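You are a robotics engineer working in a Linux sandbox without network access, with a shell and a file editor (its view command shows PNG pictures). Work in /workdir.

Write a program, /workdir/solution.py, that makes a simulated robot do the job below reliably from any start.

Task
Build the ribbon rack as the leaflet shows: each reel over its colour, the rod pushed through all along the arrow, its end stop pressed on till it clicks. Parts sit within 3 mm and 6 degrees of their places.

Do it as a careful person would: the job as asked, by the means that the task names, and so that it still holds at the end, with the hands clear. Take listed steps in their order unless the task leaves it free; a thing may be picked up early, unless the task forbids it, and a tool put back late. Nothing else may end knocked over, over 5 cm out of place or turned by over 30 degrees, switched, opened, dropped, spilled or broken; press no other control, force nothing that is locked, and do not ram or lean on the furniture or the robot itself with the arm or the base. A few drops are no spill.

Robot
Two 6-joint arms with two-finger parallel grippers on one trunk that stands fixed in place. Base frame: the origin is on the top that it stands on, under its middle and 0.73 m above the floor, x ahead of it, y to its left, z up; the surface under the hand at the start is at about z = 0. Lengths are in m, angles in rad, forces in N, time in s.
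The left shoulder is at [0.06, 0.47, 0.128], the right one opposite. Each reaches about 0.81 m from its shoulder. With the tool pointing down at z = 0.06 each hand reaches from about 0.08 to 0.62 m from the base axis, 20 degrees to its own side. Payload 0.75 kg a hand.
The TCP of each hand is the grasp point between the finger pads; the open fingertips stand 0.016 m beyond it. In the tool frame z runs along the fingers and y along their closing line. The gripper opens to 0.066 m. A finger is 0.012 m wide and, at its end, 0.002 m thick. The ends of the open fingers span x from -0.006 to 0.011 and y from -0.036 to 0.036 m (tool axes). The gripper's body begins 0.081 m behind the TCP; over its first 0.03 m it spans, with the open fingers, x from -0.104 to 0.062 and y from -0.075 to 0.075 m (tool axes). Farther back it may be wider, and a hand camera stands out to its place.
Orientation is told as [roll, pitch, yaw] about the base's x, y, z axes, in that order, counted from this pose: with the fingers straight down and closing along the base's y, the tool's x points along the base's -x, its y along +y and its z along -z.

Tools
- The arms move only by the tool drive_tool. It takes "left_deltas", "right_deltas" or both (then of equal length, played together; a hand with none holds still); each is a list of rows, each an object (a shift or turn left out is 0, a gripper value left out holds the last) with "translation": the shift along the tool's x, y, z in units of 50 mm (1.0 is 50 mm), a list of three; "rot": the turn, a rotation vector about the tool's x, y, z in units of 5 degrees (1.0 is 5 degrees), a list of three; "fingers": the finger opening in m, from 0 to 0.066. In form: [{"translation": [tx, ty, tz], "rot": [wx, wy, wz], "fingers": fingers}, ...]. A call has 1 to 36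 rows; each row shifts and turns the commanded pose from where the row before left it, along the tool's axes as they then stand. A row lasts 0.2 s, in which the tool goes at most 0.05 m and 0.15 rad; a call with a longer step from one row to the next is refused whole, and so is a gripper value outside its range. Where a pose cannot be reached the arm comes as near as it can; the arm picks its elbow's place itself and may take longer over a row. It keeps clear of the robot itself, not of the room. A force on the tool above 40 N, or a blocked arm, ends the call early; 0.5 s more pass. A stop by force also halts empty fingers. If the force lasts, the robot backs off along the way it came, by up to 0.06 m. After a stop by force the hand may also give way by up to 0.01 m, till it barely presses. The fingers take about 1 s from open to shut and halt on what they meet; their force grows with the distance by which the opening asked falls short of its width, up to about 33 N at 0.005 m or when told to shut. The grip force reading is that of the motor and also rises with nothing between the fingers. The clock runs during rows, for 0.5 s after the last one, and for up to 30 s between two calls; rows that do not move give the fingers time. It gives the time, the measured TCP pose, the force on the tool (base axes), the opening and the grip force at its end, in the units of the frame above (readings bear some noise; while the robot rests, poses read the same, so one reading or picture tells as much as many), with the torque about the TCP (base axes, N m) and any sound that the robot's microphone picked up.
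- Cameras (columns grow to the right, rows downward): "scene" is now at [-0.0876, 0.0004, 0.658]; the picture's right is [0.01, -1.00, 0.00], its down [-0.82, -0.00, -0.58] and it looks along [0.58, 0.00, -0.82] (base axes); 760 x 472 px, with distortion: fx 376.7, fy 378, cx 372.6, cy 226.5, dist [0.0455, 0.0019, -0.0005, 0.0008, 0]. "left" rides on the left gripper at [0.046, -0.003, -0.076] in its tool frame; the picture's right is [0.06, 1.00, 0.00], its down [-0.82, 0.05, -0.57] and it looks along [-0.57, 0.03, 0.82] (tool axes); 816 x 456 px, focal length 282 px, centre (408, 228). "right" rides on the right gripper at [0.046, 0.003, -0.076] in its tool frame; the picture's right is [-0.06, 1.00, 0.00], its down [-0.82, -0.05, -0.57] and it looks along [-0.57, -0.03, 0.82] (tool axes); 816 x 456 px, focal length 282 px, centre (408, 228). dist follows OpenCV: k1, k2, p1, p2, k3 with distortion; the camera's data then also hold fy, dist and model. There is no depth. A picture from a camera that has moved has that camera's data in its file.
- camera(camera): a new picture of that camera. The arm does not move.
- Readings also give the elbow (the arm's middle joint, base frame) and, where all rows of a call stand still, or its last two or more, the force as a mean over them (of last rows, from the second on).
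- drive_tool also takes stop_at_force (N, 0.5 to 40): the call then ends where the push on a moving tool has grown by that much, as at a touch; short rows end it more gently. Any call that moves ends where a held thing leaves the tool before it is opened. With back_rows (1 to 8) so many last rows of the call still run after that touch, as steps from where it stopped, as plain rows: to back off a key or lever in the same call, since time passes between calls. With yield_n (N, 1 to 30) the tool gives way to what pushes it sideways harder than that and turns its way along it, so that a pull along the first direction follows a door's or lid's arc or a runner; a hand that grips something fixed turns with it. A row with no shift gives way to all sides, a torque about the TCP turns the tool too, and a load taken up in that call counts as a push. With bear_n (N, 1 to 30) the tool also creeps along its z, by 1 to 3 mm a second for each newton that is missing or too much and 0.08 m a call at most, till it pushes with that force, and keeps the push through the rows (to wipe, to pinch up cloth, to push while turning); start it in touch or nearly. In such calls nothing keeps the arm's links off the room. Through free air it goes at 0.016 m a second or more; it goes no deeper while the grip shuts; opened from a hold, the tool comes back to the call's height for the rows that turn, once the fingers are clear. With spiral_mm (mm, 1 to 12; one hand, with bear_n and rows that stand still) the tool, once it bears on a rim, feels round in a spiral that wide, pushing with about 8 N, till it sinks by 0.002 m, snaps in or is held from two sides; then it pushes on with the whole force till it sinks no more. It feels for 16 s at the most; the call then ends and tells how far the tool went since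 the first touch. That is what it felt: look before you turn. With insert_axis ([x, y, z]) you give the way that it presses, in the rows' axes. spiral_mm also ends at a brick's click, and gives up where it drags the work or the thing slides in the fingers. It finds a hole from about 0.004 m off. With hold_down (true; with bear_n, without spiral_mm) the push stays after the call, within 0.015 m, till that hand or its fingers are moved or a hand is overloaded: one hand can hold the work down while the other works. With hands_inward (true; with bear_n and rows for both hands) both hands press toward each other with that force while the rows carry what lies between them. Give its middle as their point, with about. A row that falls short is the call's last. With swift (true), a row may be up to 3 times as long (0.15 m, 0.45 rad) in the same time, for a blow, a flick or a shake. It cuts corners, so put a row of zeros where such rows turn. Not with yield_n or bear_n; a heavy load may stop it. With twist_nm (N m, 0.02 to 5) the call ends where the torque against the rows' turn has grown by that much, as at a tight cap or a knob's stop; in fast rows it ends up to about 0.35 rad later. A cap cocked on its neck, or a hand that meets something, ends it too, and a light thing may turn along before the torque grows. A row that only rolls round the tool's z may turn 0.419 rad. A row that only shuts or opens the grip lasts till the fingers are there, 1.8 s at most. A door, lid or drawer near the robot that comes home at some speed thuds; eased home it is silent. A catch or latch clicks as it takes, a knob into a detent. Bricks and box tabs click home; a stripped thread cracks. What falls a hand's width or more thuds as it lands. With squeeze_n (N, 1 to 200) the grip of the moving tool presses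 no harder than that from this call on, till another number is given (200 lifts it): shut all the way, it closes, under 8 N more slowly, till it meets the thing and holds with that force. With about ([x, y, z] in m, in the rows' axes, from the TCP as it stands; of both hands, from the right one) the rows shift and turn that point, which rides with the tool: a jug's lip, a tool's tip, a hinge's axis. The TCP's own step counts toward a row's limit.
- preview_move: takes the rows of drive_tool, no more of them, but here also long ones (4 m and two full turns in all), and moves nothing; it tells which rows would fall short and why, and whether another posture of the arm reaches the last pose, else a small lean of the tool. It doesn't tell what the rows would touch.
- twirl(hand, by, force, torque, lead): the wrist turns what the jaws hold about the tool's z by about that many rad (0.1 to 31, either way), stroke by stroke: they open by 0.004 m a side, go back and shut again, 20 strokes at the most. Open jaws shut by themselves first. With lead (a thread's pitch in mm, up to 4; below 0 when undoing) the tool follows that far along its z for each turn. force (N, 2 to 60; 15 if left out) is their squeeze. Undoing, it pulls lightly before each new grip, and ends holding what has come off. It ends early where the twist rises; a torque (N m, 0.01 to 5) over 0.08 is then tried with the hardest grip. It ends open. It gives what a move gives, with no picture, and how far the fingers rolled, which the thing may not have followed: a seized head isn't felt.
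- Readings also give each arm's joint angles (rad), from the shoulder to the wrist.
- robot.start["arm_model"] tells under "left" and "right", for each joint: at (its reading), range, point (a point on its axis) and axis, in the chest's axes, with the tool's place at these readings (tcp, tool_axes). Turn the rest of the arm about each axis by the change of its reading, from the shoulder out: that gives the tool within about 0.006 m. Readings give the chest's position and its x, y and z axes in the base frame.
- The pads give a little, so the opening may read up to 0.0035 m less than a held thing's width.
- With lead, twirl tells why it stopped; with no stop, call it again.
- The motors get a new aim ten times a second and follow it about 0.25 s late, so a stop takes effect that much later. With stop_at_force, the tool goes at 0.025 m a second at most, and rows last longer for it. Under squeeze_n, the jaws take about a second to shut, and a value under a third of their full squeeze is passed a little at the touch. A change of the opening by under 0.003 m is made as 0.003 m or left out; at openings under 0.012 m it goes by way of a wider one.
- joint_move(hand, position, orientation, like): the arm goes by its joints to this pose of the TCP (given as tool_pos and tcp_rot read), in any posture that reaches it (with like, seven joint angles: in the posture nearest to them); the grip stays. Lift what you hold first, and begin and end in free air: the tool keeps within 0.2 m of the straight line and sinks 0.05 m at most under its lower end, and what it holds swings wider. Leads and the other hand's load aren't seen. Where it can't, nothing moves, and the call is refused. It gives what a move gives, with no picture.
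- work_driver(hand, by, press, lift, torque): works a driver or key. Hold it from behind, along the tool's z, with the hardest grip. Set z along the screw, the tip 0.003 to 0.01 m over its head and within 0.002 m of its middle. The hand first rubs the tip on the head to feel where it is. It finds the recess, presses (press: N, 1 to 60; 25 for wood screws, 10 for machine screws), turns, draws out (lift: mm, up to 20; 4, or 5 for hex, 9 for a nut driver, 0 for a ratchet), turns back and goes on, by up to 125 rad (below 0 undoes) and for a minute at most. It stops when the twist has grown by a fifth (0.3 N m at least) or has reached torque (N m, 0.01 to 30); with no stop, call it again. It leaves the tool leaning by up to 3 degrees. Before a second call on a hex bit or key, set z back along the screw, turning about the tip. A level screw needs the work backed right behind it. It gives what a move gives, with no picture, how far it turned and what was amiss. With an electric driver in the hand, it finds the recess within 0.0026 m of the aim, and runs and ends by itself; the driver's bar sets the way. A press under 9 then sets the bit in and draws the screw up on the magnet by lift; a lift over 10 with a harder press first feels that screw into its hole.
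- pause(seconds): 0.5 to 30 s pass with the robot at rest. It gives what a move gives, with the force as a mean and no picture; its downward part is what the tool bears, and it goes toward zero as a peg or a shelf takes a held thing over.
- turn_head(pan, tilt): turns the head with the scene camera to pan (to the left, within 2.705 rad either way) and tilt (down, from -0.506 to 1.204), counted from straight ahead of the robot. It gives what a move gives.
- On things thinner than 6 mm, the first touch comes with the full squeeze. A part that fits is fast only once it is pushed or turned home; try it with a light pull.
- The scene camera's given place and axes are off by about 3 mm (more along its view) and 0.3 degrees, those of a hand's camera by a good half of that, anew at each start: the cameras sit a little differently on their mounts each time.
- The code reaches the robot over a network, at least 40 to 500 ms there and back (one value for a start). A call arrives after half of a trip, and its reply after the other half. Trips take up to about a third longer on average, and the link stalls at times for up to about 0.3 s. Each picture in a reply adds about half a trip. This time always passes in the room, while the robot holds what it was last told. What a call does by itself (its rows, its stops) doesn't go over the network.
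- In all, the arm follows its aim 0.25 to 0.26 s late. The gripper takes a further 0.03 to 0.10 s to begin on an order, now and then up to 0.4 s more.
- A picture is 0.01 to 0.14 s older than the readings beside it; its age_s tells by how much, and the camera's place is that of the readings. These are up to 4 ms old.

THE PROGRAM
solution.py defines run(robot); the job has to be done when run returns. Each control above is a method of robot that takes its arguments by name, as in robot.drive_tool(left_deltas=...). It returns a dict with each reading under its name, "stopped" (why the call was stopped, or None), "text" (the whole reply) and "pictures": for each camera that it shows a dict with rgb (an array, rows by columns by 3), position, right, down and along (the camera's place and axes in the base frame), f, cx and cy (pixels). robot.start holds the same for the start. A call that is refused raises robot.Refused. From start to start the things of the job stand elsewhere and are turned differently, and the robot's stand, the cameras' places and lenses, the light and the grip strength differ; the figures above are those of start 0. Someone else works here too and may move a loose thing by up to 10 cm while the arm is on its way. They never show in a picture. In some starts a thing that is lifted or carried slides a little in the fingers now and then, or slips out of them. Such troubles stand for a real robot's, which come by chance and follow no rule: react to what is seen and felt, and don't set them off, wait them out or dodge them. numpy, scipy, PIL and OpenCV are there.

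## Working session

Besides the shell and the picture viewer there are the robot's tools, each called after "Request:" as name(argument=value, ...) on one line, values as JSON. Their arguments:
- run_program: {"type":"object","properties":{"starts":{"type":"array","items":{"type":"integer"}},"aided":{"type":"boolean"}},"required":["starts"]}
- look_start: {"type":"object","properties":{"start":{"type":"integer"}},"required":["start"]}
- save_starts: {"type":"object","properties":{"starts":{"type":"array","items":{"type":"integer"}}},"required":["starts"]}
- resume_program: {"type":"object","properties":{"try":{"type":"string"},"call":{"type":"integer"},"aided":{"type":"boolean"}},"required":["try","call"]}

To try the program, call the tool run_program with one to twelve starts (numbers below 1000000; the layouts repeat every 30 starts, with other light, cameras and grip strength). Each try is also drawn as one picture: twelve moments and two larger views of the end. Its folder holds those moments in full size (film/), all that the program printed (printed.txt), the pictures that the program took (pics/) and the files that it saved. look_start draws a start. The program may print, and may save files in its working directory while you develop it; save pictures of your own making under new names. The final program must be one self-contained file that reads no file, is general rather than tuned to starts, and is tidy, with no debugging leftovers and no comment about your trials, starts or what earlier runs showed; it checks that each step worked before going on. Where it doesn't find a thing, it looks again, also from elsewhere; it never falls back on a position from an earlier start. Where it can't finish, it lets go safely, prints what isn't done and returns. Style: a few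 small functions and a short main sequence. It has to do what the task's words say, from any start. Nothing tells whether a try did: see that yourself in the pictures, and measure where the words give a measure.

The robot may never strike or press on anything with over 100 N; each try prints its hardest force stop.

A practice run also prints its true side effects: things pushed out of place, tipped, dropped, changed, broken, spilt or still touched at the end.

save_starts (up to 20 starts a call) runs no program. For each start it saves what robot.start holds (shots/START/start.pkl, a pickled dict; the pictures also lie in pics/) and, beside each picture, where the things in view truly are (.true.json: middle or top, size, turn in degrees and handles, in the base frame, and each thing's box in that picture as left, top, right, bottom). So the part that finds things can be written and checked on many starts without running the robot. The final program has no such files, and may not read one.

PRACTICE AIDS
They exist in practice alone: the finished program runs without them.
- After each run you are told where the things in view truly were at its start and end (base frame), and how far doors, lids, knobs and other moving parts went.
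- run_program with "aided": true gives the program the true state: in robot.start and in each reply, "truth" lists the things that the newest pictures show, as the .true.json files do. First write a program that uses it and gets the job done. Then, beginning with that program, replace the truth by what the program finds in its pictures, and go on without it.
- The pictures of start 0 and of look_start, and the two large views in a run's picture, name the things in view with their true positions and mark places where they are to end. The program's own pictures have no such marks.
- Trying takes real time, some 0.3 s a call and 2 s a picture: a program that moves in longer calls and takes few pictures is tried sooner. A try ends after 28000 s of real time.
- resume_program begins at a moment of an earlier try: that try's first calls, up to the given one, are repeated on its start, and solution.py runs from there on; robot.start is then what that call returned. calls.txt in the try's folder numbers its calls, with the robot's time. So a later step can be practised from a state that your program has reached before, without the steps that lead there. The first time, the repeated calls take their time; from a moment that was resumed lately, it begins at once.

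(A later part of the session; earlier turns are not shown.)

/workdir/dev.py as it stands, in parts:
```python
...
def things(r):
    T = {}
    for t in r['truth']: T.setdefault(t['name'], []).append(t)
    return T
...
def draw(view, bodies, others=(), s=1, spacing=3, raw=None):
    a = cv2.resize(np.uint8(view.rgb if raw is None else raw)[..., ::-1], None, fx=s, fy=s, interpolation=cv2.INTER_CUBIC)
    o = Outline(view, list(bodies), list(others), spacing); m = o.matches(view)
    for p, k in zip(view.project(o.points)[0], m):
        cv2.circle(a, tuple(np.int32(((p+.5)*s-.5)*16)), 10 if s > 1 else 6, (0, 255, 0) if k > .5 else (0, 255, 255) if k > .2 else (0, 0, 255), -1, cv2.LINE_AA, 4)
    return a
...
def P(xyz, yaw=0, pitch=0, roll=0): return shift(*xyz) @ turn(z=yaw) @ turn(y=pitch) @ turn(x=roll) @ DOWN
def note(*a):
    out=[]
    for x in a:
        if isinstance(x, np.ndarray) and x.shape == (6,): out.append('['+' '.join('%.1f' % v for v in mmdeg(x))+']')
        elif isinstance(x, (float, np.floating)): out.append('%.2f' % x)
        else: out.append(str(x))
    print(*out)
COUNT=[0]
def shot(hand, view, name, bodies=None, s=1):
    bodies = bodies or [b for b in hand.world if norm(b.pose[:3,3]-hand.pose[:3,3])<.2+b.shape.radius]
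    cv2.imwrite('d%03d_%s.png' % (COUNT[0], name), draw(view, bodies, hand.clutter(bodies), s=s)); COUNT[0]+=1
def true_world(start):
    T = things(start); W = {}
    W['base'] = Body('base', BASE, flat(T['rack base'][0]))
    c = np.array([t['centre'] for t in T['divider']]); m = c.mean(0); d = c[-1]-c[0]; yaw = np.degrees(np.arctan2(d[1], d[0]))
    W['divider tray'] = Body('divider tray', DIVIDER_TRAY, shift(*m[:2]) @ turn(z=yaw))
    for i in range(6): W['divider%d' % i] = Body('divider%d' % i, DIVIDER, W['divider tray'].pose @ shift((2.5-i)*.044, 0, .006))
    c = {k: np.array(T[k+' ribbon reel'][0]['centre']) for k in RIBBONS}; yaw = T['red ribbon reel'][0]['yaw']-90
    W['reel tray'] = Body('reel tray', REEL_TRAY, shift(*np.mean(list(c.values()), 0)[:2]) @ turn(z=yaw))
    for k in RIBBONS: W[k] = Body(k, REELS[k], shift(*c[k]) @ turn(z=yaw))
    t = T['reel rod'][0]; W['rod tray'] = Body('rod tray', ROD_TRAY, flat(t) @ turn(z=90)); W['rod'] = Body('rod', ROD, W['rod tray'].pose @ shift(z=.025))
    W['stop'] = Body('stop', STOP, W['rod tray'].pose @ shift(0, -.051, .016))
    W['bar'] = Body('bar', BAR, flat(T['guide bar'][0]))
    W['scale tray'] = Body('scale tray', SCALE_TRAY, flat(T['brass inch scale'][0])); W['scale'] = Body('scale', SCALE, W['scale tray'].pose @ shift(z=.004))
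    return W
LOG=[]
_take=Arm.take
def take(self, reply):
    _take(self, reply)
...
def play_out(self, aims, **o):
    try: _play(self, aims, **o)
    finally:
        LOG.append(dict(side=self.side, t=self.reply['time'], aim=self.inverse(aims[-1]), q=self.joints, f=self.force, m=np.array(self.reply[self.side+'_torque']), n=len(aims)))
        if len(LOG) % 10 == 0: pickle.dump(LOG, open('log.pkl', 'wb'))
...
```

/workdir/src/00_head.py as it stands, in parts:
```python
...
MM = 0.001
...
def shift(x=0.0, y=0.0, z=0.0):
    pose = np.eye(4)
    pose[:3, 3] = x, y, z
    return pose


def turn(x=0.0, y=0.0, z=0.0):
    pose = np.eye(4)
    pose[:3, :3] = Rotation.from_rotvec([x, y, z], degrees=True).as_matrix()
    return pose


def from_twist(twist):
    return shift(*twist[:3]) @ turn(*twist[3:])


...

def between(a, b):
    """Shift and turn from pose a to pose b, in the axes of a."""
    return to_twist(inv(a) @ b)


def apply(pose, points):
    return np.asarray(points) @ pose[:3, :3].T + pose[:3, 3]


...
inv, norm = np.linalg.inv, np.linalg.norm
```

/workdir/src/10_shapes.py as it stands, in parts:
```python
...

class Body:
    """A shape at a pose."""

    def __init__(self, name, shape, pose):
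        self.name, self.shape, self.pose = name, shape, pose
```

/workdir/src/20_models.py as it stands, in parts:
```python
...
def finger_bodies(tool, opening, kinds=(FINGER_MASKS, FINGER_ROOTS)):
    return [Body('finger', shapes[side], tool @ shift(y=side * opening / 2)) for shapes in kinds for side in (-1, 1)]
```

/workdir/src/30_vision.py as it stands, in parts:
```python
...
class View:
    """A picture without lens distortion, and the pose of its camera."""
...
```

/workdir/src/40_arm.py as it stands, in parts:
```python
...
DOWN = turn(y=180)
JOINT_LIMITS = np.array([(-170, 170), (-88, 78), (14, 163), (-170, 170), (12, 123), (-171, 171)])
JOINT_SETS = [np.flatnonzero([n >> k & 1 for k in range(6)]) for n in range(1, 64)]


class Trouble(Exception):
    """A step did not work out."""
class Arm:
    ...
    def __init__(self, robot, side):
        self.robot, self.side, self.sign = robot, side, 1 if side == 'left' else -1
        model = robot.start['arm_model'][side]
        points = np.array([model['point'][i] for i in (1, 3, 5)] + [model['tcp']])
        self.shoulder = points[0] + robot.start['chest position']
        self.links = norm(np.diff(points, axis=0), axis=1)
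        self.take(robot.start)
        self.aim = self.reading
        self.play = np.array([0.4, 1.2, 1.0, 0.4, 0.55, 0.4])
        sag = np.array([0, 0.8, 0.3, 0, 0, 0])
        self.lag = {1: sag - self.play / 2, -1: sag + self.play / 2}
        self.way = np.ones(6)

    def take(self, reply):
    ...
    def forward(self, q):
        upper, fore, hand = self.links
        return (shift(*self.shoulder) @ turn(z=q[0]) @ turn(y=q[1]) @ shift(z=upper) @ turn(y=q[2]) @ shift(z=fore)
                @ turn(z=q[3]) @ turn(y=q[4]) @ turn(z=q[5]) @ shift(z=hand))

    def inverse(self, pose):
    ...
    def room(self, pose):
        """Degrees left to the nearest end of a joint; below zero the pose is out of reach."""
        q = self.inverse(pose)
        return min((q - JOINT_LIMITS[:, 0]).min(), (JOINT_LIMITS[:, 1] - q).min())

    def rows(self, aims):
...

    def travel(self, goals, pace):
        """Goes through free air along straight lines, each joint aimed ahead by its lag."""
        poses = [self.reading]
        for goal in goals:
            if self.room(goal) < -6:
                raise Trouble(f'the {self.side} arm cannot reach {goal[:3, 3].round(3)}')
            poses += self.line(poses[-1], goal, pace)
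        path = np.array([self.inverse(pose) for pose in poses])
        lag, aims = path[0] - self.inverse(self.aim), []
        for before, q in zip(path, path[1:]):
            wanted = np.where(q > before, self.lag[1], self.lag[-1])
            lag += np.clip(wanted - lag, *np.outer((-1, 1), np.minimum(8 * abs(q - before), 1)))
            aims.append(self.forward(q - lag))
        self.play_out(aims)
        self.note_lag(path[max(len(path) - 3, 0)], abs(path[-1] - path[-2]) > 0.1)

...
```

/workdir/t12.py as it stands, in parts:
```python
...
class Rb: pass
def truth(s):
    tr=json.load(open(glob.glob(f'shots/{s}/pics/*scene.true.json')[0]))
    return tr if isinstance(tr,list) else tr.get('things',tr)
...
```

```bash
cd /workdir; cp -r src src_old
python - <<'E'
import re
s=open('src/10_shapes.py').read()
s=s[:s.index('class Body:')]+'''class Body:
    """A shape at a pose, and the body that it rests on (itself, where that is the table)."""

    def __init__(self, name, shape, pose, on=None):
        self.name, self.shape, self.pose, self.on = name, shape, pose, on or self
'''
open('src/10_shapes.py','w').write(s)
s=open('src/40_arm.py').read()
s=s.replace("JOINT_SETS = [np.flatnonzero([n >> k & 1 for k in range(6)]) for n in range(1, 64)]\n",
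"PLAY, SAG = np.array([0.33, 1.7, 0.8, 0.3, 0.4, 0.3]), np.array([0, 1.1, 0.35, 0, 0, 0])\nRUN_UP = np.array([0.3, 0.8, 0.5, 0.5, 0.5, 0.5])\n")
s=s.replace("""        self.aim = self.reading
        self.play = np.array([0.4, 1.2, 1.0, 0.4, 0.55, 0.4])
        sag = np.array([0, 0.8, 0.3, 0, 0, 0])
        self.lag = {1: sag - self.play / 2, -1: sag + self.play / 2}
        self.way = np.ones(6)
""","""        self.aim, self.goal, self.sag = self.reading, self.reading, SAG.copy()
""")
s=s[:s.index('    def travel(')]+'''    def joint_path(self, poses, pace):
        line = poses[:1]
        for goal in poses[1:]:
            if self.room(goal) < -6:
                raise Trouble(f'the {self.side} arm cannot reach {goal[:3, 3].round(3)}')
            line += self.line(line[-1], goal, pace)
        return np.array([self.inverse(pose) for pose in line])

    def follow(self, path, **options):
        """Leads the joints along a path, each aimed ahead by its sag and by the play that friction gives it."""
        lag, aims = path[0] - self.inverse(self.aim), []
        for before, q in zip(path, path[1:]):
            most = np.minimum(8 * abs(q - before), 1)
            lag += np.clip(self.sag - np.sign(q - before) * PLAY / 2 - lag, -most, most)
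            aims.append(self.forward(q - lag))
        self.goal = self.forward(path[-1])
        self.play_out(aims, **options)

    def follow_freely(self, path, gain):
        """Follows a path through free air, and learns the sag from what the joints miss at its end."""
        self.follow(path)
        moved = abs(path[-1] - path[max(len(path) - 4, 0)]) > 0.15
        self.sag += gain * moved * np.clip(self.joints - path[-1], -1, 1)

    def run_up(self, goal, onward, gain):
        """Backs off and comes to the goal with each joint moving the way that leads onward."""
        q, now = self.inverse(goal), self.joints
        back = q - np.where(self.inverse(onward) > q, RUN_UP, -RUN_UP)
        steps = int(abs(back - now).max() / 0.8) + 2
        self.follow_freely(np.vstack([np.linspace(now, back, steps + 1), np.linspace(back, q, 7)]), gain)

    def grip(self, opening, **options):
        self.take(self.robot.drive_tool(**{self.side + '_deltas': [{'fingers': opening}]}, **options))
'''
s=s.replace("""                self.aim = self.reading
                raise""","""                self.aim = self.goal = self.reading
                raise""")
open('src/40_arm.py','w').write(s)
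E
cat > src/50_hand.py <<'E'


# ---------------------------------------------------------------- the hands, steered by their cameras

FIRST_LOOK, NEXT_LOOK = (6, 6, 6, 3, 3, 3), (1.5, 1.5, 1.5, 0.7, 0.7, 0.7)
CLEAR = 0.105


class Lost(Trouble):
    """A thing is not where it was thought to be."""


class Hand(Arm):
    """An arm that knows from its pictures how far its tool truly lies from where it is read."""

    def __init__(self, robot, side, world):
        super().__init__(robot, side)
        self.world, self.load, self.hold = world, None, None
        self.offset, self.skew = np.zeros(3), np.eye(3)
        self.mount = inv(self.reading) @ View(robot.start['pictures'][side]).pose
        self.eye = self.mount

    @property
    def pose(self):
        pose = shift(*self.reading[:3, 3] + self.offset)
        pose[:3, :3] = self.skew @ self.reading[:3, :3]
        return pose

    def as_read(self, pose):
        read = shift(*pose[:3, 3] - self.offset)
        read[:3, :3] = self.skew.T @ pose[:3, :3]
        return read

    def carrying(self, pose):
        """Where the tool has to be for its load to have this pose."""
        return pose @ inv(self.hold)

    def raised(self, pose):
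        """This tool pose, lifted till fingers and load pass over all things."""
        lowest = pose[2, 3] - 20 * MM
        if self.load:
            lowest = min(lowest, apply(pose @ self.hold, self.load.shape.corners)[:, 2].min())
        return shift(z=max(CLEAR - lowest, 0)) @ pose

    def move(self, *goals, pace=0.025):
        self.follow_freely(self.joint_path([self.reading] + [self.as_read(goal) for goal in goals], pace), 0.7)

    def fly(self, goal):
        self.move(self.raised(self.pose), self.raised(goal), goal, pace=0.03)

    def feel(self, *goals, pace=0.002, **options):
        """Goes on from the last goal where it may touch something."""
        self.follow(self.joint_path([self.goal] + [self.as_read(goal) for goal in goals], pace), **options)

    def settle(self, goal, onward, within, about=np.eye(4), tries=8):
        """Comes to the goal again and again till a frame on the tool misses by less than given (mm, degrees)."""
        for attempt in range(tries):
            self.run_up(self.as_read(goal), self.as_read(onward), 0.8 / (1 + attempt / 3))
            miss = between(goal @ about, self.pose @ about)
            note('   settle', attempt, miss)  # dev
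            if (abs(miss) < in_metres(within) * (1 + attempt / 8)).all():
                return

    def park(self):
        self.fly(shift(0.3, 0.4 * self.sign, 0.26) @ DOWN)

    def picture(self):
        view = View(self.robot.camera(camera=self.side)['pictures'][self.side])
        self.reading = view.pose @ inv(self.mount)
        return self.place_view(view)

    def place_view(self, view):
        view.pose = self.pose @ self.eye
        if self.load:
            self.load.pose = self.pose @ self.hold
        return view

    def clutter(self, bodies):
        """What may hide these bodies or lie behind them."""
        middle = self.pose[:3, 3]
        near = [b for b in self.world if b not in bodies and norm(b.pose[:3, 3] - middle) < 0.25 + b.shape.radius]
        return near + finger_bodies(self.pose, self.opening)

    def calibrate(self):
        """Finds from the open fingertips how the camera sits on the hand."""
        view = self.picture()
        tips, roots = (finger_bodies(self.pose, self.opening, [kind]) for kind in (FINGERTIPS, FINGER_ROOTS))
        share, _, twist = fit(view, tips, roots, view.pose, in_metres((2, 2, 2, 0.2, 0.2, 0.2)))
        note('calibrate', share, twist)  # dev
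        if share > 0.4:
            self.eye = self.eye @ inv(from_twist(twist))

    def sight(self, support, slack=NEXT_LOOK):
        """Takes a picture and corrects the tool's pose by a support and the things on it."""
        view, bodies = self.picture(), [b for b in self.world if b.on is support]
        for slack in dict.fromkeys((slack, FIRST_LOOK)):
            copies = [Body(b.name, b.shape, b.pose) for b in bodies]
            share, count, twist = fit(view, copies, self.clutter(bodies), self.pose, in_metres(slack), wide=slack[0] > 2)
            note('  sight', self.side, support.name, share, count, twist)  # dev
            if share > 0.35 and count > 40:
                pose = self.pose @ inv(from_twist(twist))
                self.offset, self.skew = pose[:3, 3] - self.reading[:3, 3], pose[:3, :3] @ self.reading[:3, :3].T
                return self.place_view(view)
        shot(self, view, 'lost')  # dev
        raise Lost(f'the {support.name} is not where it was')

    def measure(self, view, body, slack, least=0.3):
        """Corrects a body's pose; the slack counts in the body's own axes."""
        before = body.pose
        share, count, twist = fit(view, [body], self.clutter([body]), body.pose, in_metres(slack), wide=max(slack[:3]) > 2)
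        note('  measure', self.side, body.name, share, count, twist)  # dev
        if share < least:
            body.pose = before
        if body is self.load:
            self.hold = inv(self.pose) @ body.pose
        return share >= least
E
python - <<'E'
s=open('/workdir/src/00_head.py').read()
s=s.replace('''def between(a, b):''','''def in_metres(twist):
    """A twist given in mm and degrees."""
    return np.multiply(twist, (MM, MM, MM, 1, 1, 1))


def step(x=0.0, y=0.0, z=0.0):
    """A shift given in mm."""
    return shift(x * MM, y * MM, z * MM)


def between(a, b):''')
open('/workdir/src/00_head.py','w').write(s)
E
cat > src/60_handling.py <<'E'


# ---------------------------------------------------------------- picking and placing

FLIPS = np.eye(4), turn(z=180)
ENOUGH_ROOM = 18


def lean(pitch):
    """A tool that closes along y and points down and, by the pitch, along x; its camera is on the side of -x."""
    return turn(y=-pitch) @ DOWN


def best_way(hand, ways):
    """Of some (cost, grip, pose taken as, pose put as), the one that leaves the joints most room."""
    def worth(way):
        cost, grip, *poses = way
        rooms = [hand.room(hand.as_read(shift(z=z) @ pose @ grip)) for pose in poses for z in (0, 0.08)]
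        return min(*rooms, ENOUGH_ROOM) - cost
    way = max(ways, key=worth)
    return worth(way), way[1:]


def pick(hand, part, grip, taken_as, width, gap=12, clear=32):
    """Takes a part that is so wide (mm) between the fingers, and lifts it."""
    part.pose = taken_as
    hand.grip((width + gap + 12) * MM)
    hand.fly(step(z=clear + 25) @ part.pose @ grip)
    hand.sight(part.on, FIRST_LOOK)
    hand.move(step(z=clear + 5) @ part.pose @ grip)
    view = hand.sight(part.on)
    if not hand.measure(view, part, (1, 1, 0.3, 1, 1, 1)):
        shot(hand, view, 'missing')  # dev
        raise Lost(f'the {part.name} is not where it was')
    goal = part.pose @ grip
    hand.grip((width + gap) * MM)
    hand.settle(step(z=clear) @ goal, goal, (2, 1.5, 3, 1, 1, 1), tries=4)
    hand.feel(goal, pace=0.005)
    note('  at part', between(part.pose, hand.pose @ inv(grip)))  # dev
    hand.grip(0)
    if abs(hand.opening / MM - width + 1) > 3:
        raise Lost(f'the {part.name} was not gripped')
    view = hand.sight(part.on)
    hand.load, hand.hold, part.on = part, inv(hand.pose) @ part.pose, None
    note('  hold', hand.opening * 1000, between(inv(grip), hand.hold))  # dev
    shot(hand, view, 'gripped')  # dev
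    hand.feel(step(z=15) @ hand.pose, pace=0.004)
    hand.move(hand.raised(hand.pose))


def let_go(hand, support, opening):
    part, hand.load = hand.load, None
    hand.grip(opening * MM)
    part.on = support
    hand.feel(step(z=12) @ hand.pose, pace=0.003)
    hand.move(step(z=30) @ hand.pose)


def tilted(seat, corner, offset, tilt):
    """A pose off the seat by a shift (mm), and turned about a corner of the part."""
    return seat @ step(*np.add(corner, offset)) @ turn(*tilt) @ inv(step(*corner))


def insert(hand, base, seat, path, within, slip, short):
    """Leads the load along a path into its seat, again and again till it stops no more than so short (mm) of its end."""
    part = hand.load
    hand.fly(hand.carrying(step(z=25) @ path[0]))
    hand.measure(hand.sight(base, FIRST_LOOK), part, slip)
    for attempt in range(6):
        hand.move(hand.carrying(step(z=4) @ path[0]), pace=0.008)
        view = hand.sight(base)
        hand.measure(view, part, slip)
        shot(hand, view, 'above')  # dev
        hand.settle(hand.carrying(path[0]), hand.carrying(path[1]), within, hand.hold)
        hand.feel(*[hand.carrying(pose) for pose in path[1:]])
        view = hand.sight(base)
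        hand.measure(view, part, slip)
        shot(hand, view, 'in')  # dev
        note(' INSERT', part.name, attempt, between(seat, part.pose), hand.force)  # dev
        if part.pose[2, 3] < path[-1][2, 3] + short * MM:
            return
        hand.feel(step(z=15) @ hand.pose, pace=0.004)
    raise Trouble(f'the {part.name} does not go in')


def check_seated(hand, part, seat, slack):
    part.pose, support, part.on = seat, part.on, None
    view = hand.sight(support)
    seen, part.on = hand.measure(view, part, slack), support
    miss = between(seat, part.pose)
    note(' SEATED', part.name, seen, miss)  # dev
    shot(hand, view, 'seated')  # dev
    if not seen or norm(miss[:3]) > 3 * MM or norm(miss[3:]) > 5:
        raise Lost(f'the {part.name} does not sit right')
    part.pose = seat
E
cat > src/70_steps.py <<'E'


# ---------------------------------------------------------------- dividers and reels

def slot(base, x):
    return base.pose @ step(x, ROW, DECK - 12)


def cradle(base, x):
    return base.pose @ step(x, ROW, DECK + 30)


def divider_ways(pose, seat):
    return [(abs(pitch - 22) / 10, step(z=36) @ turn(z=90) @ lean(pitch), pose @ a, seat @ b)
            for pitch in range(-10, 41, 8) for a in FLIPS for b in FLIPS]


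def reel_ways(pose, seat, rolls=(-30, -15, 0, 15)):
    return [(abs(pitch - 18) / 10 + abs(roll) / 30, step(0, -3, 20.5) @ turn(z=90) @ lean(pitch) @ step(-8, 0, -16),
             pose @ a @ turn(x=roll), seat @ b) for pitch in range(2, 43, 8) for roll in rolls for a in FLIPS for b in FLIPS]


def move_divider(hand, part, base, seat):
    grip, taken_as, seat = best_way(hand, divider_ways(part.pose, seat))[1]
    pick(hand, part, grip, taken_as, 12, clear=45)
    path = [tilted(seat, (6, 23, 0), offset, (-5 * k, 5 * k)) for *offset, k in
            ((-1, -3, 19, 1), (-1, -3, 9, 1), (1.5, 2, 7, 1), (1, 1.5, 4, 0.4), (0, 0, 1, 0))]
    insert(hand, base, seat, path, (0.8, 1.5, 2.5, 1, 1, 0.8), (1, 0.5, 0.2, 1, 0.5, 0.5), 4.5)
    let_go(hand, base, 24)
    check_seated(hand, part, seat, (1, 0.3, 2, 1, 1, 1))


def move_reel(hand, part, base, seat):
    grip, taken_as, seat = best_way(hand, reel_ways(part.pose, seat, (0,) if part.on is base else (-30, -15, 0, 15)))[1]
    pick(hand, part, grip, taken_as, 24, gap=10, clear=15)
    path = [seat @ step(z=z) for z in (52, 3)]
    insert(hand, base, seat, path, (0.7, 2, 3, 9, 1, 1), (1, 0.5, 0.5, 0.01, 0.5, 0.5), 6)
    let_go(hand, base, 32)
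    check_seated(hand, part, seat, (1, 0.3, 2, 0.01, 1, 1))


def deliver(hands, part, base, seat, free_seats, ways, move):
    """Brings a part to its seat with one hand or, where none reaches both, by way of a free seat."""
    plans = [[(hand, part.pose, seat)] for hand in hands]
    plans += [[(a, part.pose, via), (b, via, seat)] for via in free_seats for a, b in (hands, hands[::-1])]
    plan = max(plans, key=lambda plan: min(best_way(hand, ways(a, b))[0] for hand, a, b in plan) - 7 * len(plan))
    note('PLAN', part.name, [(hand.side, round(best_way(hand, ways(a, b))[0]), round((inv(base.pose) @ b)[0, 3] * 1000)) for hand, a, b in plan])  # dev
    for hand, _, goal in plan:
        make_way(hands, hand)
        move(hand, part, base, goal)


def make_way(hands, worker):
    for hand in hands:
        if hand is not worker and hand.pose[1, 3] * hand.sign < 0.3:
            hand.park()


def from_the_right(base, places):
    return sorted(places, key=lambda x: slot(base, x)[1, 3])


def set_dividers(hands, base, dividers):
    places = from_the_right(base, SLOTS)
    for index, (x, part) in enumerate(zip(places, dividers)):
        deliver(hands, part, base, slot(base, x), [slot(base, via) for via in places[index + 1:]], divider_ways, move_divider)


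def set_reels(hands, base, reels):
    places = from_the_right(base, reels)
    for index, x in enumerate(places):
        deliver(hands, reels[x], base, cradle(base, x), [cradle(base, via) for via in places[index + 1:]], reel_ways, move_reel)
E
python - <<'E'
s=open('/workdir/dev.py').read()
s=s.replace("    return W\nLOG","""    for k, b in W.items():
        if k.startswith('divider'): b.on = W['divider tray']
        if k in RIBBONS: b.on = W['reel tray']
        if k in ('rod', 'stop'): b.on = W['rod tray']
        if k == 'scale': b.on = W['scale tray']
    return W
LOG""")
s=s.replace("cv2.imwrite('d%03d_%s.png' % (COUNT[0], name), draw(view, bodies, hand.clutter(bodies), s=s)); COUNT[0]+=1","cv2.imwrite('d%03d_%s.jpg' % (COUNT[0], name), draw(view, bodies, hand.clutter(bodies), s=s)); print('  [d%03d_%s call %d]' % (COUNT[0], name, CALLS[0])); COUNT[0]+=1")
s+='''
CALLS=[0]
class Counted:
    def __init__(self, robot): self.r = robot; self.start = robot.start; self.Refused = robot.Refused
    def __getattr__(self, name):
        f = getattr(self.r, name)
        def g(**k):
            CALLS[0] += 1
            return f(**k)
        return g
def begin(robot):
    W = true_world(robot.start); world = list(W.values())
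    hands = [Hand(robot, side, world) for side in ('left', 'right')]
    for a in hands:
        p = [.3, .4*a.sign, .26]
        a.take(robot.joint_move(hand=a.side, position=p, orientation=[0, 0, 0])); a.aim = P(p)
        a.calibrate()
    return W, hands
def save(name, W, hands):
    r = hands[0].robot
    for h in hands: h.robot = None
    pickle.dump((W, hands, CALLS[0]), open(name + '.state', 'wb'))
    for h in hands: h.robot = r
    print('SAVED', name, 'after call', CALLS[0], 'time', max(h.reply['time'] for h in hands))
def load(path, robot):
    W, hands, CALLS[0] = pickle.load(open(path, 'rb'))
    for h in hands: h.robot = robot
    return W, hands
'''
open('/workdir/dev.py','w').write(s)
E
cat > solution.py <<'E'
import sys; sys.path.insert(0,'/workdir')
from dev import *
def run(robot):
    robot = Counted(robot); t0 = time.time()
    W, hands = begin(robot); base = W['base']
    robot.camera(camera='scene')
    try:
        set_dividers(hands, base, [W['divider%d' % i] for i in range(6)])
        save('dividers', W, hands)
        set_reels(hands, base, {x: W[c] for c, x in CRADLES.items()})
        for h in hands: h.park()
        save('reels', W, hands)
    except Trouble as e: print('TROUBLE', e)
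    print('real', time.time()-t0)
E
python -c "
from dev import *
"
```

```text
(no output)
```

Request:
run_program(starts=[0], aided=true)

```text
start 0: the program ran to its end; ended at 30 s after 17 calls; force stops 0; side effects: rr divider5 is still touched; picture: runs/021_start0/film.png
truly, at the start (base frame, m): rack base middle [0.359, 0.001, 0.021], turned -104.0 degrees; divider middle [0.182, 0.39, 0.037], turned -90.0 degrees; divider middle [0.182, 0.346, 0.037], turned -90.0 degrees; divider middle [0.181, 0.302, 0.037], turned -90.0 degrees; divider middle [0.181, 0.258, 0.037], turned -90.0 degrees; divider middle [0.181, 0.214, 0.037], turned -90.0 degrees; divider middle [0.181, 0.17, 0.037], turned -90.0 degrees; red ribbon reel middle [0.353, 0.271, 0.034], turned 15.0 degrees; yellow ribbon reel middle [0.311, 0.431, 0.034], turned 15.0 degrees; green ribbon reel middle [0.367, 0.218, 0.034], turned 15.0 degrees; blue ribbon reel middle [0.339, 0.325, 0.034], turned 15.0 degrees; purple ribbon reel middle [0.325, 0.378, 0.034], turned 15.0 degrees; reel rod middle [0.197, -0.338, 0.025], turned 15.0 degrees; guide bar middle [0.445, -0.364, 0.005], turned 76.0 degrees; brass inch scale middle [0.208, 0.037, 0.019], turned -114.0 degrees; black end stop middle [0.246, -0.323, 0.016], turned -165.0 degrees
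truly, at the end (base frame, m): rack base middle [0.359, 0.001, 0.021], turned -104.0 degrees; divider middle [0.181, 0.304, 0.037], turned -90.0 degrees; divider middle [0.181, 0.26, 0.037], turned -90.0 degrees; divider middle [0.181, 0.216, 0.037], turned -90.0 degrees; divider middle [0.182, 0.171, 0.138], turned -90.0 degrees; yellow ribbon reel middle [0.311, 0.431, 0.034], turned 15.0 degrees; green ribbon reel middle [0.367, 0.218, 0.034], turned 15.0 degrees; blue ribbon reel middle [0.339, 0.325, 0.034], turned 15.0 degrees; purple ribbon reel middle [0.325, 0.378, 0.034], turned 15.0 degrees; reel rod middle [0.197, -0.338, 0.025], turned 15.0 degrees; guide bar middle [0.445, -0.364, 0.005], turned 76.0 degrees; brass inch scale middle [0.208, 0.037, 0.019], turned -114.0 degrees; black end stop middle [0.246, -0.323, 0.016], turned -165.0 degrees; slotted holder middle [0.181, 0.282, 0.007], turned -90.0 degrees; grooved holder middle [0.208, 0.037, 0.006], turned -114.0 degrees; reel rest middle [0.339, 0.325, 0.005], turned -75.0 degrees
calibrate 0.75 [-1.5 0.5 -1.9 -0.0 -0.1 -0.0]
calibrate 0.89 [-0.7 0.4 0.3 -0.0 -0.1 -0.2]
PLAN divider0 [('left', 12, 100)]
  sight left divider tray 0.61 322 [0.5 -2.1 -0.7 -0.1 -0.2 -2.6]
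  sight left divider tray 0.59 363 [-0.2 0.3 -0.5 0.3 -0.1 -0.1]
  measure left divider0 0.80 112 [-0.1 -0.0 0.1 0.1 0.2 -0.3]
   settle 0 [0.8 0.5 1.0 0.1 -0.3 -0.1]
  at part [0.2 -0.5 -0.0 -0.1 0.1 -0.2]
  sight left divider tray 0.35 312 [0.5 -0.1 -0.8 0.8 -0.1 0.1]
  hold 10.80 [0.6 -1.0 0.9 0.2 -0.6 -0.4]
  [d000_gripped call 15]
TROUBLE the left arm cannot reach [ 0.351 -0.104  0.143]
real 24.763909816741943
```

```bash
cd /workdir; python - <<'E'
s=open('src/40_arm.py').read()
s=s.replace('''        """Degrees left to the nearest end of a joint; below zero the pose is out of reach."""
        q = self.inverse(pose)
        return min((q - JOINT_LIMITS[:, 0]).min(), (JOINT_LIMITS[:, 1] - q).min())
''','''        """Degrees left to the nearest end of a joint, or steps of 2 mm to the full stretch; below zero is out of reach."""
        q, wrist = self.inverse(pose), pose[:3, 3] - self.links[2] * pose[:3, 2] - self.shoulder
        stretch = (0.993 * self.links[:2].sum() - norm(wrist)) / (2 * MM)
        return min((q - JOINT_LIMITS[:, 0]).min(), (JOINT_LIMITS[:, 1] - q).min(), stretch)
''').replace("(14, 163)","(-99, 163)").replace("if self.room(goal) < -6:","if self.room(goal) < -2:")
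open('src/40_arm.py','w').write(s)
s=open('src/60_handling.py').read()
s=s.replace("for z in (0, 0.08)]","for z in (0, 0.095)]").replace("ENOUGH_ROOM = 18","ENOUGH_ROOM = 16")
open('src/60_handling.py','w').write(s)
E
cat > t14.py <<'E'
from dev import *
from t12 import truth, Rb
for s in range(30):
    st=pickle.load(open(f'shots/{s}/start.pkl','rb')); rb=Rb(); rb.start=st; st['truth']=truth(s)
    try: W=true_world(st)
    except Exception as e: print(s,'x',e); continue
    hands=[Hand(rb,k,list(W.values())) for k in ('left','right')]; base=W['base']
    out=[]
    import dev
    dev.note=lambda *a: out.append('/'.join('%s%d@%d'%(h[0],r,x) for h,r,x in a[2]))
    dev.make_way=lambda *a:None
    dev.move_divider=dev.move_reel=lambda *a:None
    set_dividers(hands, base, [W['divider%d' % i] for i in range(6)]); out.append('|')
    set_reels(hands, base, {x: W[c] for c, x in CRADLES.items()})
    print(s,' '.join(out))
E
time python t14.py
```

```text
0 l16@20/r16@100 l14@60 l16@20 l16@-20 l16@-60 l14@-100 | l9@80 l14@40 l15@0 l16@-40 l16@-80
1 l16@-60/r15@100 l16@-60/r15@60 l16@-60/r15@20 l12@-20 l16@-60 l16@-100 | l16@-80/r15@80 l16@-80/r15@40 l16@-80/r15@0 l13@-40 l16@-80
2 l16@-20/r16@100 l16@-20/r16@60 l15@20 l16@-20 l16@-60 l15@-100 | l16@-40/r15@80 l10@40 l15@0 l16@-40 l16@-80
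3 l14@-20/r15@100 l14@-20/r15@60 l12@20 l14@-20 l10@-60 l14@-100 | l13@0/r16@80 l6@40 l14@0 l14@-40 l14@-80
4 l14@-60/r16@100 l14@-60/r16@60 l14@-60/r16@20 l14@-60/r16@-20 l13@-60 l16@-100 | l14@-80/r16@80 l14@-80/r16@40 l14@-80/r16@0 l14@-80/r15@-40 l14@-80
5 l8@100 l14@60 l15@20 l16@-20 l16@-60 l16@-100 | l13@80 l14@40 l15@0 l15@-40 l16@-80
6 l16@-60/r16@100 l16@-60/r16@60 l16@-60/r16@20 l14@-20 l16@-60 l15@-100 | l16@-80/r15@80 l16@-80/r15@40 l9@0 l14@-40 l16@-80
7 r12@100 l15@-60/r15@60 l15@-60/r15@20 l15@-60/r15@-20 l15@-60 l16@-100 | l15@-80/r15@80 l15@-80/r15@40 l15@-80/r15@0 l9@-40 l15@-80
8 l16@-60/r15@100 l16@-60/r15@60 l16@-60/r15@20 l14@-20 l16@-60 l15@-100 | l16@-80/r15@80 l16@-80/r15@40 l16@-80/r15@0 l14@-40 l16@-80
9 l14@-20/r16@100 l14@-20/r16@60 l14@-20/r16@20 l14@-20 l15@-60 l16@-100 | l14@-40/r15@80 l14@-40/r15@40 l9@0 l14@-40 l15@-80
10 l14@100 l15@60 l16@20 l16@-20 l16@-60 l16@-100 | l14@80 l15@40 l16@0 l16@-40 l16@-80
11 l14@-20/r15@100 l14@-20/r15@60 l14@-20/r15@20 l14@-20 l16@-60 l16@-100 | l14@-40/r14@80 l14@-40/r14@40 l9@0 l14@-40 l15@-80
12 l16@60/r16@-100 l16@60/r16@-60 l16@60/r16@-20 l12@20 l16@60 l16@100 | l16@80/r16@-80 l16@80/r16@-40 l16@80/r16@0 l14@40 l16@80
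13 l16@-20/r16@100 l16@-20/r16@60 l16@-20/r16@20 l16@-20 l16@-60 l16@-100 | l15@-40/r16@80 l15@-40/r16@40 l12@0 l15@-40 l16@-80
14 l16@60/r16@-100 l16@60/r16@-60 l16@60/r16@-20 l16@60/r16@20 l16@60 l16@100 | l16@80/r16@-80 l16@80/r16@-40 l16@80/r16@0 l10@40 l16@80
15 l16@-20/r16@100 l16@-20/r16@60 l16@-20/r16@20 l15@-20 l14@-60 l14@-100 | l16@-40/r16@80 l16@-40/r16@40 l16@-40/r16@0 l16@-40 l16@-80
16 l16@-60/r15@100 l16@-60/r15@60 l16@-60/r15@20 l15@-20 l16@-60 l15@-100 | l14@-40/r16@80 l14@-40/r16@40 l14@0 l14@-40 l15@-80
17 l16@-60/r16@100 l16@-60/r16@60 l16@-60/r16@20 l9@-20 l16@-60 l15@-100 | l15@-80/r16@80 l15@-80/r16@40 l15@-80/r16@0 l13@-40 l15@-80
18 l15@-60/r16@100 l15@-60/r16@60 l15@-60/r16@20 l15@-60/r16@-20 l15@-60 l16@-100 | l14@-80/r15@80 l14@-80/r15@40 l14@-80/r15@0 l12@-40 l14@-80
19 l15@-20/r14@100 l15@-20/r14@60 l14@20 l15@-20 l16@-60 l16@-100 | l15@-40/r13@80 l15@-40/r13@40 l13@0 l15@-40 l16@-80
20 l14@20/r16@100 l14@20/r16@60 l14@20 l16@-20 l15@-60 l14@-100 | l14@0/r15@80 l8@40 l14@0 l16@-40 l16@-80
21 l16@-60/r16@100 l16@-60/r16@60 l16@-60/r16@20 l14@-20 l16@-60 l16@-100 | l16@-80/r15@80 l16@-80/r15@40 l16@-80/r15@0 l14@-40 l16@-80
22 l16@-60/r15@100 l16@-60/r15@60 l16@-60/r15@20 l14@-20 l16@-60 l15@-100 | l16@-80/r15@80 l16@-80/r15@40 l16@-80/r15@0 l14@-40 l16@-80
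23 r16@100 l14@60 l16@20 l16@-20 l16@-60 l16@-100 | l15@0/r16@80 l14@40 l15@0 l16@-40 l16@-80
24 l16@-20/r16@100 l16@-20/r16@60 l15@20 l16@-20 l15@-60 l14@-100 | l16@-40/r16@80 l16@-40/r16@40 l14@0 l16@-40 l16@-80
25 l15@-20/r15@100 l15@-20/r15@60 l14@20 l15@-20 l15@-60 l15@-100 | l14@0/r16@80 l14@0/r16@40 l14@0 l14@-40 l15@-80
26 r14@100 l15@-60/r13@60 l15@-60/r13@20 l13@-20 l15@-60 l16@-100 | l13@-40/r15@80 l13@-40/r15@40 l14@-40/r15@0 l13@-40 l15@-80
27 l16@-20/r15@100 l16@-20/r15@60 l14@20 l16@-20 l16@-60 l15@-100 | l16@-40/r15@80 l16@-40/r15@40 l14@0 l16@-40 l16@-80
28 l16@-60/r15@100 l16@-60/r15@60 l16@-60/r15@20 l13@-20 l16@-60 l15@-100 | l16@-80/r15@80 l16@-80/r15@40 l16@-80/r15@0 l14@-40 l16@-80
29 r11@100 l16@-60/r16@60 l16@-60/r16@20 l11@-20 l16@-60 l16@-100 | l15@-80/r16@80 l15@-80/r16@40 l15@-80/r16@0 l13@-40 l15@-80
real	3m59.019s
user	3m54.812s
sys	0m0.292s
```

View /workdir/runs/021_start0/d000_gripped.jpg

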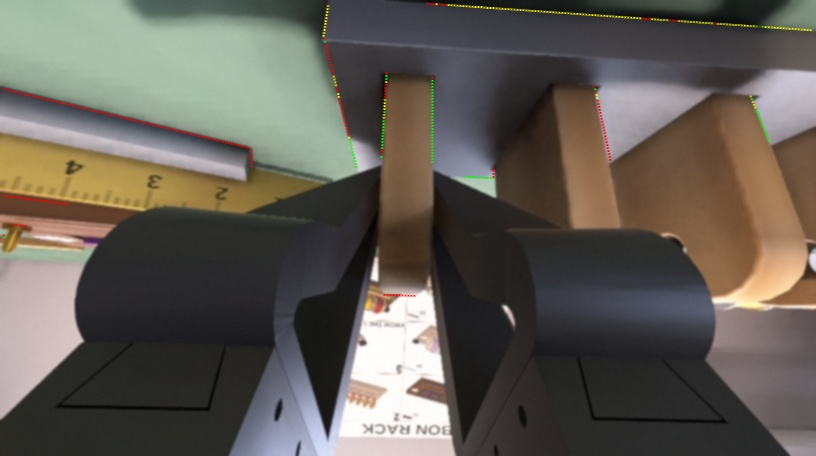

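```bash
cd /workdir; python - <<'E'
s=open('src/60_handling.py').read()
s=s.replace('''    view = hand.sight(part.on)
    hand.load, hand.hold, part.on = part, inv(hand.pose) @ part.pose, None
    note('  hold', hand.opening * 1000, between(inv(grip), hand.hold))  # dev
    shot(hand, view, 'gripped')  # dev
''','''    hand.load, hand.hold, part.on = part, from_twist(between(hand.pose, goal) * BETWEEN_PADS) @ inv(grip), None
    note('  hold', hand.opening * 1000, between(inv(grip), hand.hold))  # dev
''').replace("ENOUGH_ROOM = 16","BETWEEN_PADS = 1, 0, 1, 0, 1, 0\nENOUGH_ROOM = 16")
open('src/60_handling.py','w').write(s)
E
```

```text
(no output)
```

Request:
run_program(starts=[0], aided=true)

```text
start 0: the program ran to its end; ended at 322 s after 163 calls; force stops 0; side effects: none; picture: runs/022_start0/film.png
truly, at the start (base frame, m): rack base middle [0.359, 0.001, 0.021], turned -104.0 degrees; divider middle [0.182, 0.39, 0.037], turned -90.0 degrees; divider middle [0.182, 0.346, 0.037], turned -90.0 degrees; divider middle [0.181, 0.302, 0.037], turned -90.0 degrees; divider middle [0.181, 0.258, 0.037], turned -90.0 degrees; divider middle [0.181, 0.214, 0.037], turned -90.0 degrees; divider middle [0.181, 0.17, 0.037], turned -90.0 degrees; red ribbon reel middle [0.353, 0.271, 0.034], turned 15.0 degrees; yellow ribbon reel middle [0.311, 0.431, 0.034], turned 15.0 degrees; green ribbon reel middle [0.367, 0.218, 0.034], turned 15.0 degrees; blue ribbon reel middle [0.339, 0.325, 0.034], turned 15.0 degrees; purple ribbon reel middle [0.325, 0.378, 0.034], turned 15.0 degrees; reel rod middle [0.197, -0.338, 0.025], turned 15.0 degrees; guide bar middle [0.445, -0.364, 0.005], turned 76.0 degrees; brass inch scale middle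 [0.208, 0.037, 0.019], turned -114.0 degrees; black end stop middle [0.246, -0.323, 0.016], turned -165.0 degrees
truly, at the end (base frame, m): rack base middle [0.359, 0.001, 0.021], turned -104.0 degrees; divider middle [0.182, 0.391, 0.037], turned -90.0 degrees; divider middle [0.391, 0.055, 0.041], turned 76.0 degrees; divider middle [0.381, 0.016, 0.041], turned -104.0 degrees; divider middle [0.371, -0.022, 0.041], turned -104.0 degrees; divider middle [0.362, -0.061, 0.041], turned -104.0 degrees; divider middle [0.352, -0.1, 0.041], turned -104.0 degrees; red ribbon reel middle [0.353, 0.271, 0.034], turned 15.0 degrees; yellow ribbon reel middle [0.311, 0.431, 0.034], turned 15.0 degrees; green ribbon reel middle [0.367, 0.218, 0.034], turned 15.0 degrees; blue ribbon reel middle [0.339, 0.325, 0.034], turned 15.0 degrees; purple ribbon reel middle [0.325, 0.378, 0.034], turned 15.0 degrees; reel rod middle [0.197, -0.338, 0.025], turned 15.0 degrees; guide bar middle [0.445, -0.364, 0.005], turned 76.0 degrees; brass inch scale middle [0.208, 0.037, 0.019], turned -114.0 degrees; black end stop middle [0.246, -0.323, 0.016], turned -165.0 degrees
.0 -0.1 -0.5]
  hold 10.80 [0.0 0.1 -0.4 0.1 -0.0 0.0]
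  sight left base 0.81 814 [-0.8 0.3 0.6 -0.5 0.4 -0.3]
  measure left divider3 0.83 84 [-0.1 -0.0 0.0 0.1 0.1 -0.0]
  sight left base 0.78 724 [-0.0 0.1 0.1 -0.0 -0.1 -0.1]
  measure left divider3 0.76 84 [0.0 0.0 0.0 0.1 0.0 -0.0]
  [d012_above call 114]
   settle 0 [0.0 -3.7 -7.5 -0.4 0.4 0.3]
   settle 1 [1.8 -1.5 -1.5 -0.1 0.0 -0.3]
   settle 2 [1.1 -2.1 -3.6 -0.0 0.1 -0.2]
   settle 3 [1.5 -2.2 -0.5 -0.1 0.2 -0.1]
   settle 4 [2.2 -2.0 -0.1 -0.1 0.1 -0.2]
   settle 5 [2.2 -2.9 -4.0 -0.2 0.4 -0.4]
   settle 6 [3.4 -1.6 1.9 0.1 -0.2 -0.3]
   settle 7 [1.5 -2.2 -1.4 -0.1 0.2 -0.5]
  sight left base 0.78 556 [-0.4 -0.7 -0.1 0.1 0.3 -0.1]
  measure left divider3 0.54 56 [0.0 0.0 0.0 -0.1 0.1 -0.0]
  [d013_in call 124]
 INSERT divider3 0 [0.5 0.9 1.0 0.3 0.6 -0.2] [  5.7 -11.3   0.4]
  sight left base 0.80 846 [-0.1 0.6 -0.7 0.1 0.0 0.1]
  measure left divider3 0.73 121 [0.3 0.0 0.9 -0.1 0.2 0.1]
 SEATED divider3 True [0.3 0.0 0.9 -0.1 0.2 0.1]
  [d014_seated call 128]
PLAN divider4 [('left', 15, -60)]
  sight left divider tray 0.61 345 [-0.7 -1.2 1.5 1.5 0.3 -0.5]
  sight left divider tray 0.65 370 [0.4 0.0 0.1 -0.0 -0.1 -0.1]
  measure left divider4 0.69 122 [0.3 0.1 -0.1 0.2 -0.3 -0.3]
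   settle 0 [1.0 2.1 0.5 0.2 0.0 -0.1]
   settle 1 [-0.8 1.0 -0.5 0.1 -0.1 0.4]
  at part [-1.1 0.6 0.2 -0.0 0.0 -0.1]
  hold 10.80 [-0.0 -1.1 0.3 0.0 -0.0 0.0]
  sight left base 0.80 585 [-1.0 -1.1 -0.3 1.1 -0.6 -0.6]
  measure left divider4 0.83 85 [-0.0 0.1 0.1 0.7 -0.1 0.0]
  sight left base 0.78 555 [0.2 0.3 -0.2 0.2 -0.0 0.0]
  measure left divider4 0.82 85 [-0.0 0.0 0.0 0.2 -0.0 -0.0]
  [d015_above call 146]
   settle 0 [-0.0 -0.3 -6.0 -0.0 0.2 0.1]
   settle 1 [0.2 -0.5 0.0 -0.3 0.1 0.1]
  sight left base 0.73 501 [-0.6 -0.3 0.1 0.2 0.3 -0.0]
  measure left divider4 0.66 60 [-0.0 -0.0 -0.0 -0.1 0.1 -0.0]
  [d016_in call 150]
 INSERT divider4 0 [-0.1 1.0 2.0 0.4 0.3 0.1] [  8.8 -14.   -3.1]
  sight left base 0.72 650 [0.1 -0.0 -0.1 -0.2 0.1 0.0]
  measure left divider4 0.78 121 [-0.1 -0.1 0.6 0.4 -0.0 0.3]
 SEATED divider4 True [-0.1 -0.1 0.6 0.4 -0.0 0.3]
  [d017_seated call 154]
PLAN divider5 [('left', 14, -100)]
  sight left divider tray 0.43 430 [-0.8 -0.9 0.0 0.9 0.5 0.0]
  sight left divider tray 0.60 416 [-0.1 -0.1 0.6 -0.1 0.0 0.0]
  measure left divider5 0.75 99 [0.3 0.1 -0.1 0.1 -0.3 -0.1]
   settle 0 [-0.7 -0.2 1.4 -0.2 0.2 -0.1]
TROUBLE the left arm was stopped: out of reach
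real 236.93120646476746
```

```bash
cd /workdir; grep -v "measure\|  sight" runs/022_start0/printed.txt | head -130; tail -3 runs/022_start0/calls.txt | cut -c1-1500; python - <<'E'
import pickle, numpy as np
np.set_printoptions(precision=2, suppress=True, linewidth=170)
L=pickle.load(open('runs/022_start0/log.pkl','rb'))
for l in L[-8:]: print(l['side'], l['t'], l['aim'], l['q']-l['aim'], l['f'])
E
```

```text
calibrate 0.75 [-1.5 0.5 -1.9 -0.0 -0.1 -0.0]
calibrate 0.89 [-0.7 0.4 0.3 -0.0 -0.1 -0.2]
PLAN divider0 [('left', 16, 20), ('right', 16, 100)]
   settle 0 [-0.4 0.2 1.0 0.2 -0.3 0.1]
  at part [0.4 -0.1 -0.2 0.2 0.1 -0.0]
  hold 10.80 [0.0 0.1 0.9 -0.2 0.0 0.0]
  [d000_above call 20]
   settle 0 [-1.9 -0.1 -1.4 -0.2 0.0 0.2]
   settle 1 [-0.2 0.8 -3.5 -0.3 0.1 0.1]
   settle 2 [-0.1 0.9 4.0 0.3 -0.5 0.2]
   settle 3 [-0.5 1.5 3.3 0.3 -0.2 -0.0]
  [d001_in call 26]
 INSERT divider0 0 [0.4 1.2 3.3 0.2 0.3 0.0] [  6.8 -13.6   0.8]
 SEATED divider0 True [0.2 -0.1 0.7 0.5 -0.0 -0.3]
  [d002_seated call 30]
   settle 0 [0.7 -0.0 0.8 -0.2 0.0 -0.1]
  at part [0.2 0.3 -0.2 -0.0 -0.3 -0.3]
  hold 10.90 [-0.0 -0.2 0.8 0.0 -0.0 0.0]
  [d003_above call 46]
   settle 0 [-0.2 0.9 -0.0 0.0 0.1 -0.1]
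  [d004_in call 49]
 INSERT divider0 0 [0.1 0.5 0.7 -0.5 -0.3 0.1] [-3.7 -7.2  1.5]
 SEATED divider0 True [-0.0 0.0 -0.3 -0.1 0.3 0.1]
  [d005_seated call 53]
PLAN divider1 [('left', 14, 60)]
   settle 0 [0.4 0.6 0.2 0.1 -0.1 0.3]
  at part [1.3 0.4 -0.0 0.3 -0.0 0.2]
  hold 10.80 [-0.0 -0.7 0.8 -0.3 0.0 0.0]
  [d006_above call 69]
   settle 0 [-0.8 0.4 -2.3 0.1 -0.1 0.1]
  [d007_in call 72]
 INSERT divider1 0 [-0.3 1.1 0.2 0.2 0.6 -0.1] [  6.9 -18.3  -3. ]
 SEATED divider1 True [-0.1 -0.0 -0.1 0.2 0.3 -0.3]
  [d008_seated call 76]
PLAN divider2 [('left', 16, 20)]
   settle 0 [-0.1 -0.1 1.5 -0.3 0.3 0.2]
  at part [0.1 1.0 0.1 0.3 0.0 -0.3]
  hold 10.80 [-0.0 -1.1 0.6 -0.3 0.0 0.0]
  [d009_above call 91]
   settle 0 [-0.1 -1.8 -3.9 -0.3 0.4 -0.0]
   settle 1 [0.9 0.9 -1.0 0.1 -0.3 -0.1]
  [d010_in call 95]
 INSERT divider2 0 [-0.0 0.0 0.8 -0.1 0.3 -0.2] [  9.8 -17.7  -1.7]
 SEATED divider2 True [-0.2 -0.1 0.4 0.4 -0.0 0.3]
  [d011_seated call 99]
PLAN divider3 [('left', 16, -20)]
   settle 0 [0.1 0.7 -0.5 -0.1 -0.2 0.0]
  at part [0.5 -0.3 1.3 0.0 -0.1 -0.5]
  hold 10.80 [0.0 0.1 -0.4 0.1 -0.0 0.0]
  [d012_above call 114]
   settle 0 [0.0 -3.7 -7.5 -0.4 0.4 0.3]
   settle 1 [1.8 -1.5 -1.5 -0.1 0.0 -0.3]
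   settle 2 [1.1 -2.1 -3.6 -0.0 0.1 -0.2]
   settle 3 [1.5 -2.2 -0.5 -0.1 0.2 -0.1]
   settle 4 [2.2 -2.0 -0.1 -0.1 0.1 -0.2]
   settle 5 [2.2 -2.9 -4.0 -0.2 0.4 -0.4]
   settle 6 [3.4 -1.6 1.9 0.1 -0.2 -0.3]
   settle 7 [1.5 -2.2 -1.4 -0.1 0.2 -0.5]
  [d013_in call 124]
 INSERT divider3 0 [0.5 0.9 1.0 0.3 0.6 -0.2] [  5.7 -11.3   0.4]
 SEATED divider3 True [0.3 0.0 0.9 -0.1 0.2 0.1]
  [d014_seated call 128]
PLAN divider4 [('left', 15, -60)]
   settle 0 [1.0 2.1 0.5 0.2 0.0 -0.1]
   settle 1 [-0.8 1.0 -0.5 0.1 -0.1 0.4]
  at part [-1.1 0.6 0.2 -0.0 0.0 -0.1]
  hold 10.80 [-0.0 -1.1 0.3 0.0 -0.0 0.0]
  [d015_above call 146]
   settle 0 [-0.0 -0.3 -6.0 -0.0 0.2 0.1]
   settle 1 [0.2 -0.5 0.0 -0.3 0.1 0.1]
  [d016_in call 150]
 INSERT divider4 0 [-0.1 1.0 2.0 0.4 0.3 0.1] [  8.8 -14.   -3.1]
 SEATED divider4 True [-0.1 -0.1 0.6 0.4 -0.0 0.3]
  [d017_seated call 154]
PLAN divider5 [('left', 14, -100)]
   settle 0 [-0.7 -0.2 1.4 -0.2 0.2 -0.1]
TROUBLE the left arm was stopped: out of reach
real 236.93120646476746
161 317.2 s drive_tool
162 319.8 s drive_tool
163 322.2 s drive_tool
left 289.3 [-56.85  44.39  62.62  15.98  64.17 -49.96] [-0.14  0.25  0.78 -0.01 -0.58 -0.47] [-2.   3.8  1.7]
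left 292.1 [-56.85  44.15  62.07  15.77  64.79 -49.62] [-0.05  0.36  0.28 -0.28  0.01 -0.25] [-1.4  2.3  1.8]
left 295.9 [-56.54  39.47  72.5   18.58  50.71 -54.6 ] [-0.21  2.08  0.07 -0.12  0.17 -0.32] [  8.8 -14.   -3.1]
left 299.6 [-56.28  38.5   70.7   17.7   53.   -53.53] [-0.33  1.98  1.19  0.19 -0.21 -0.38] [ 0.9 -0.2 -6.6]
left 300.8 [-56.28  36.45  68.01  16.8   57.84 -51.59] [-0.3   1.88  1.12  0.16 -0.06 -0.55] [ 0.2 -0.6 -6.3]
left 313.5 [-27.78 -24.32 131.91  -4.58  75.75 151.92] [-0.7  -0.53  0.47  0.18  0.2  -0.59] [ 0.2 -0.2  5.6]
left 315.5 [-29.09 -21.33 134.95  -3.38  70.95 150.51] [-0.42 -0.01  0.05 -0.24  0.12 -0.31] [2.  0.5 3.2]
left 319.8 [-29.2  -20.97 135.98  -3.45  69.67 150.76] [-0.41 -0.47  0.61  0.03 -0.29 -0.76] [ 1.  -1.5  3.9]
```

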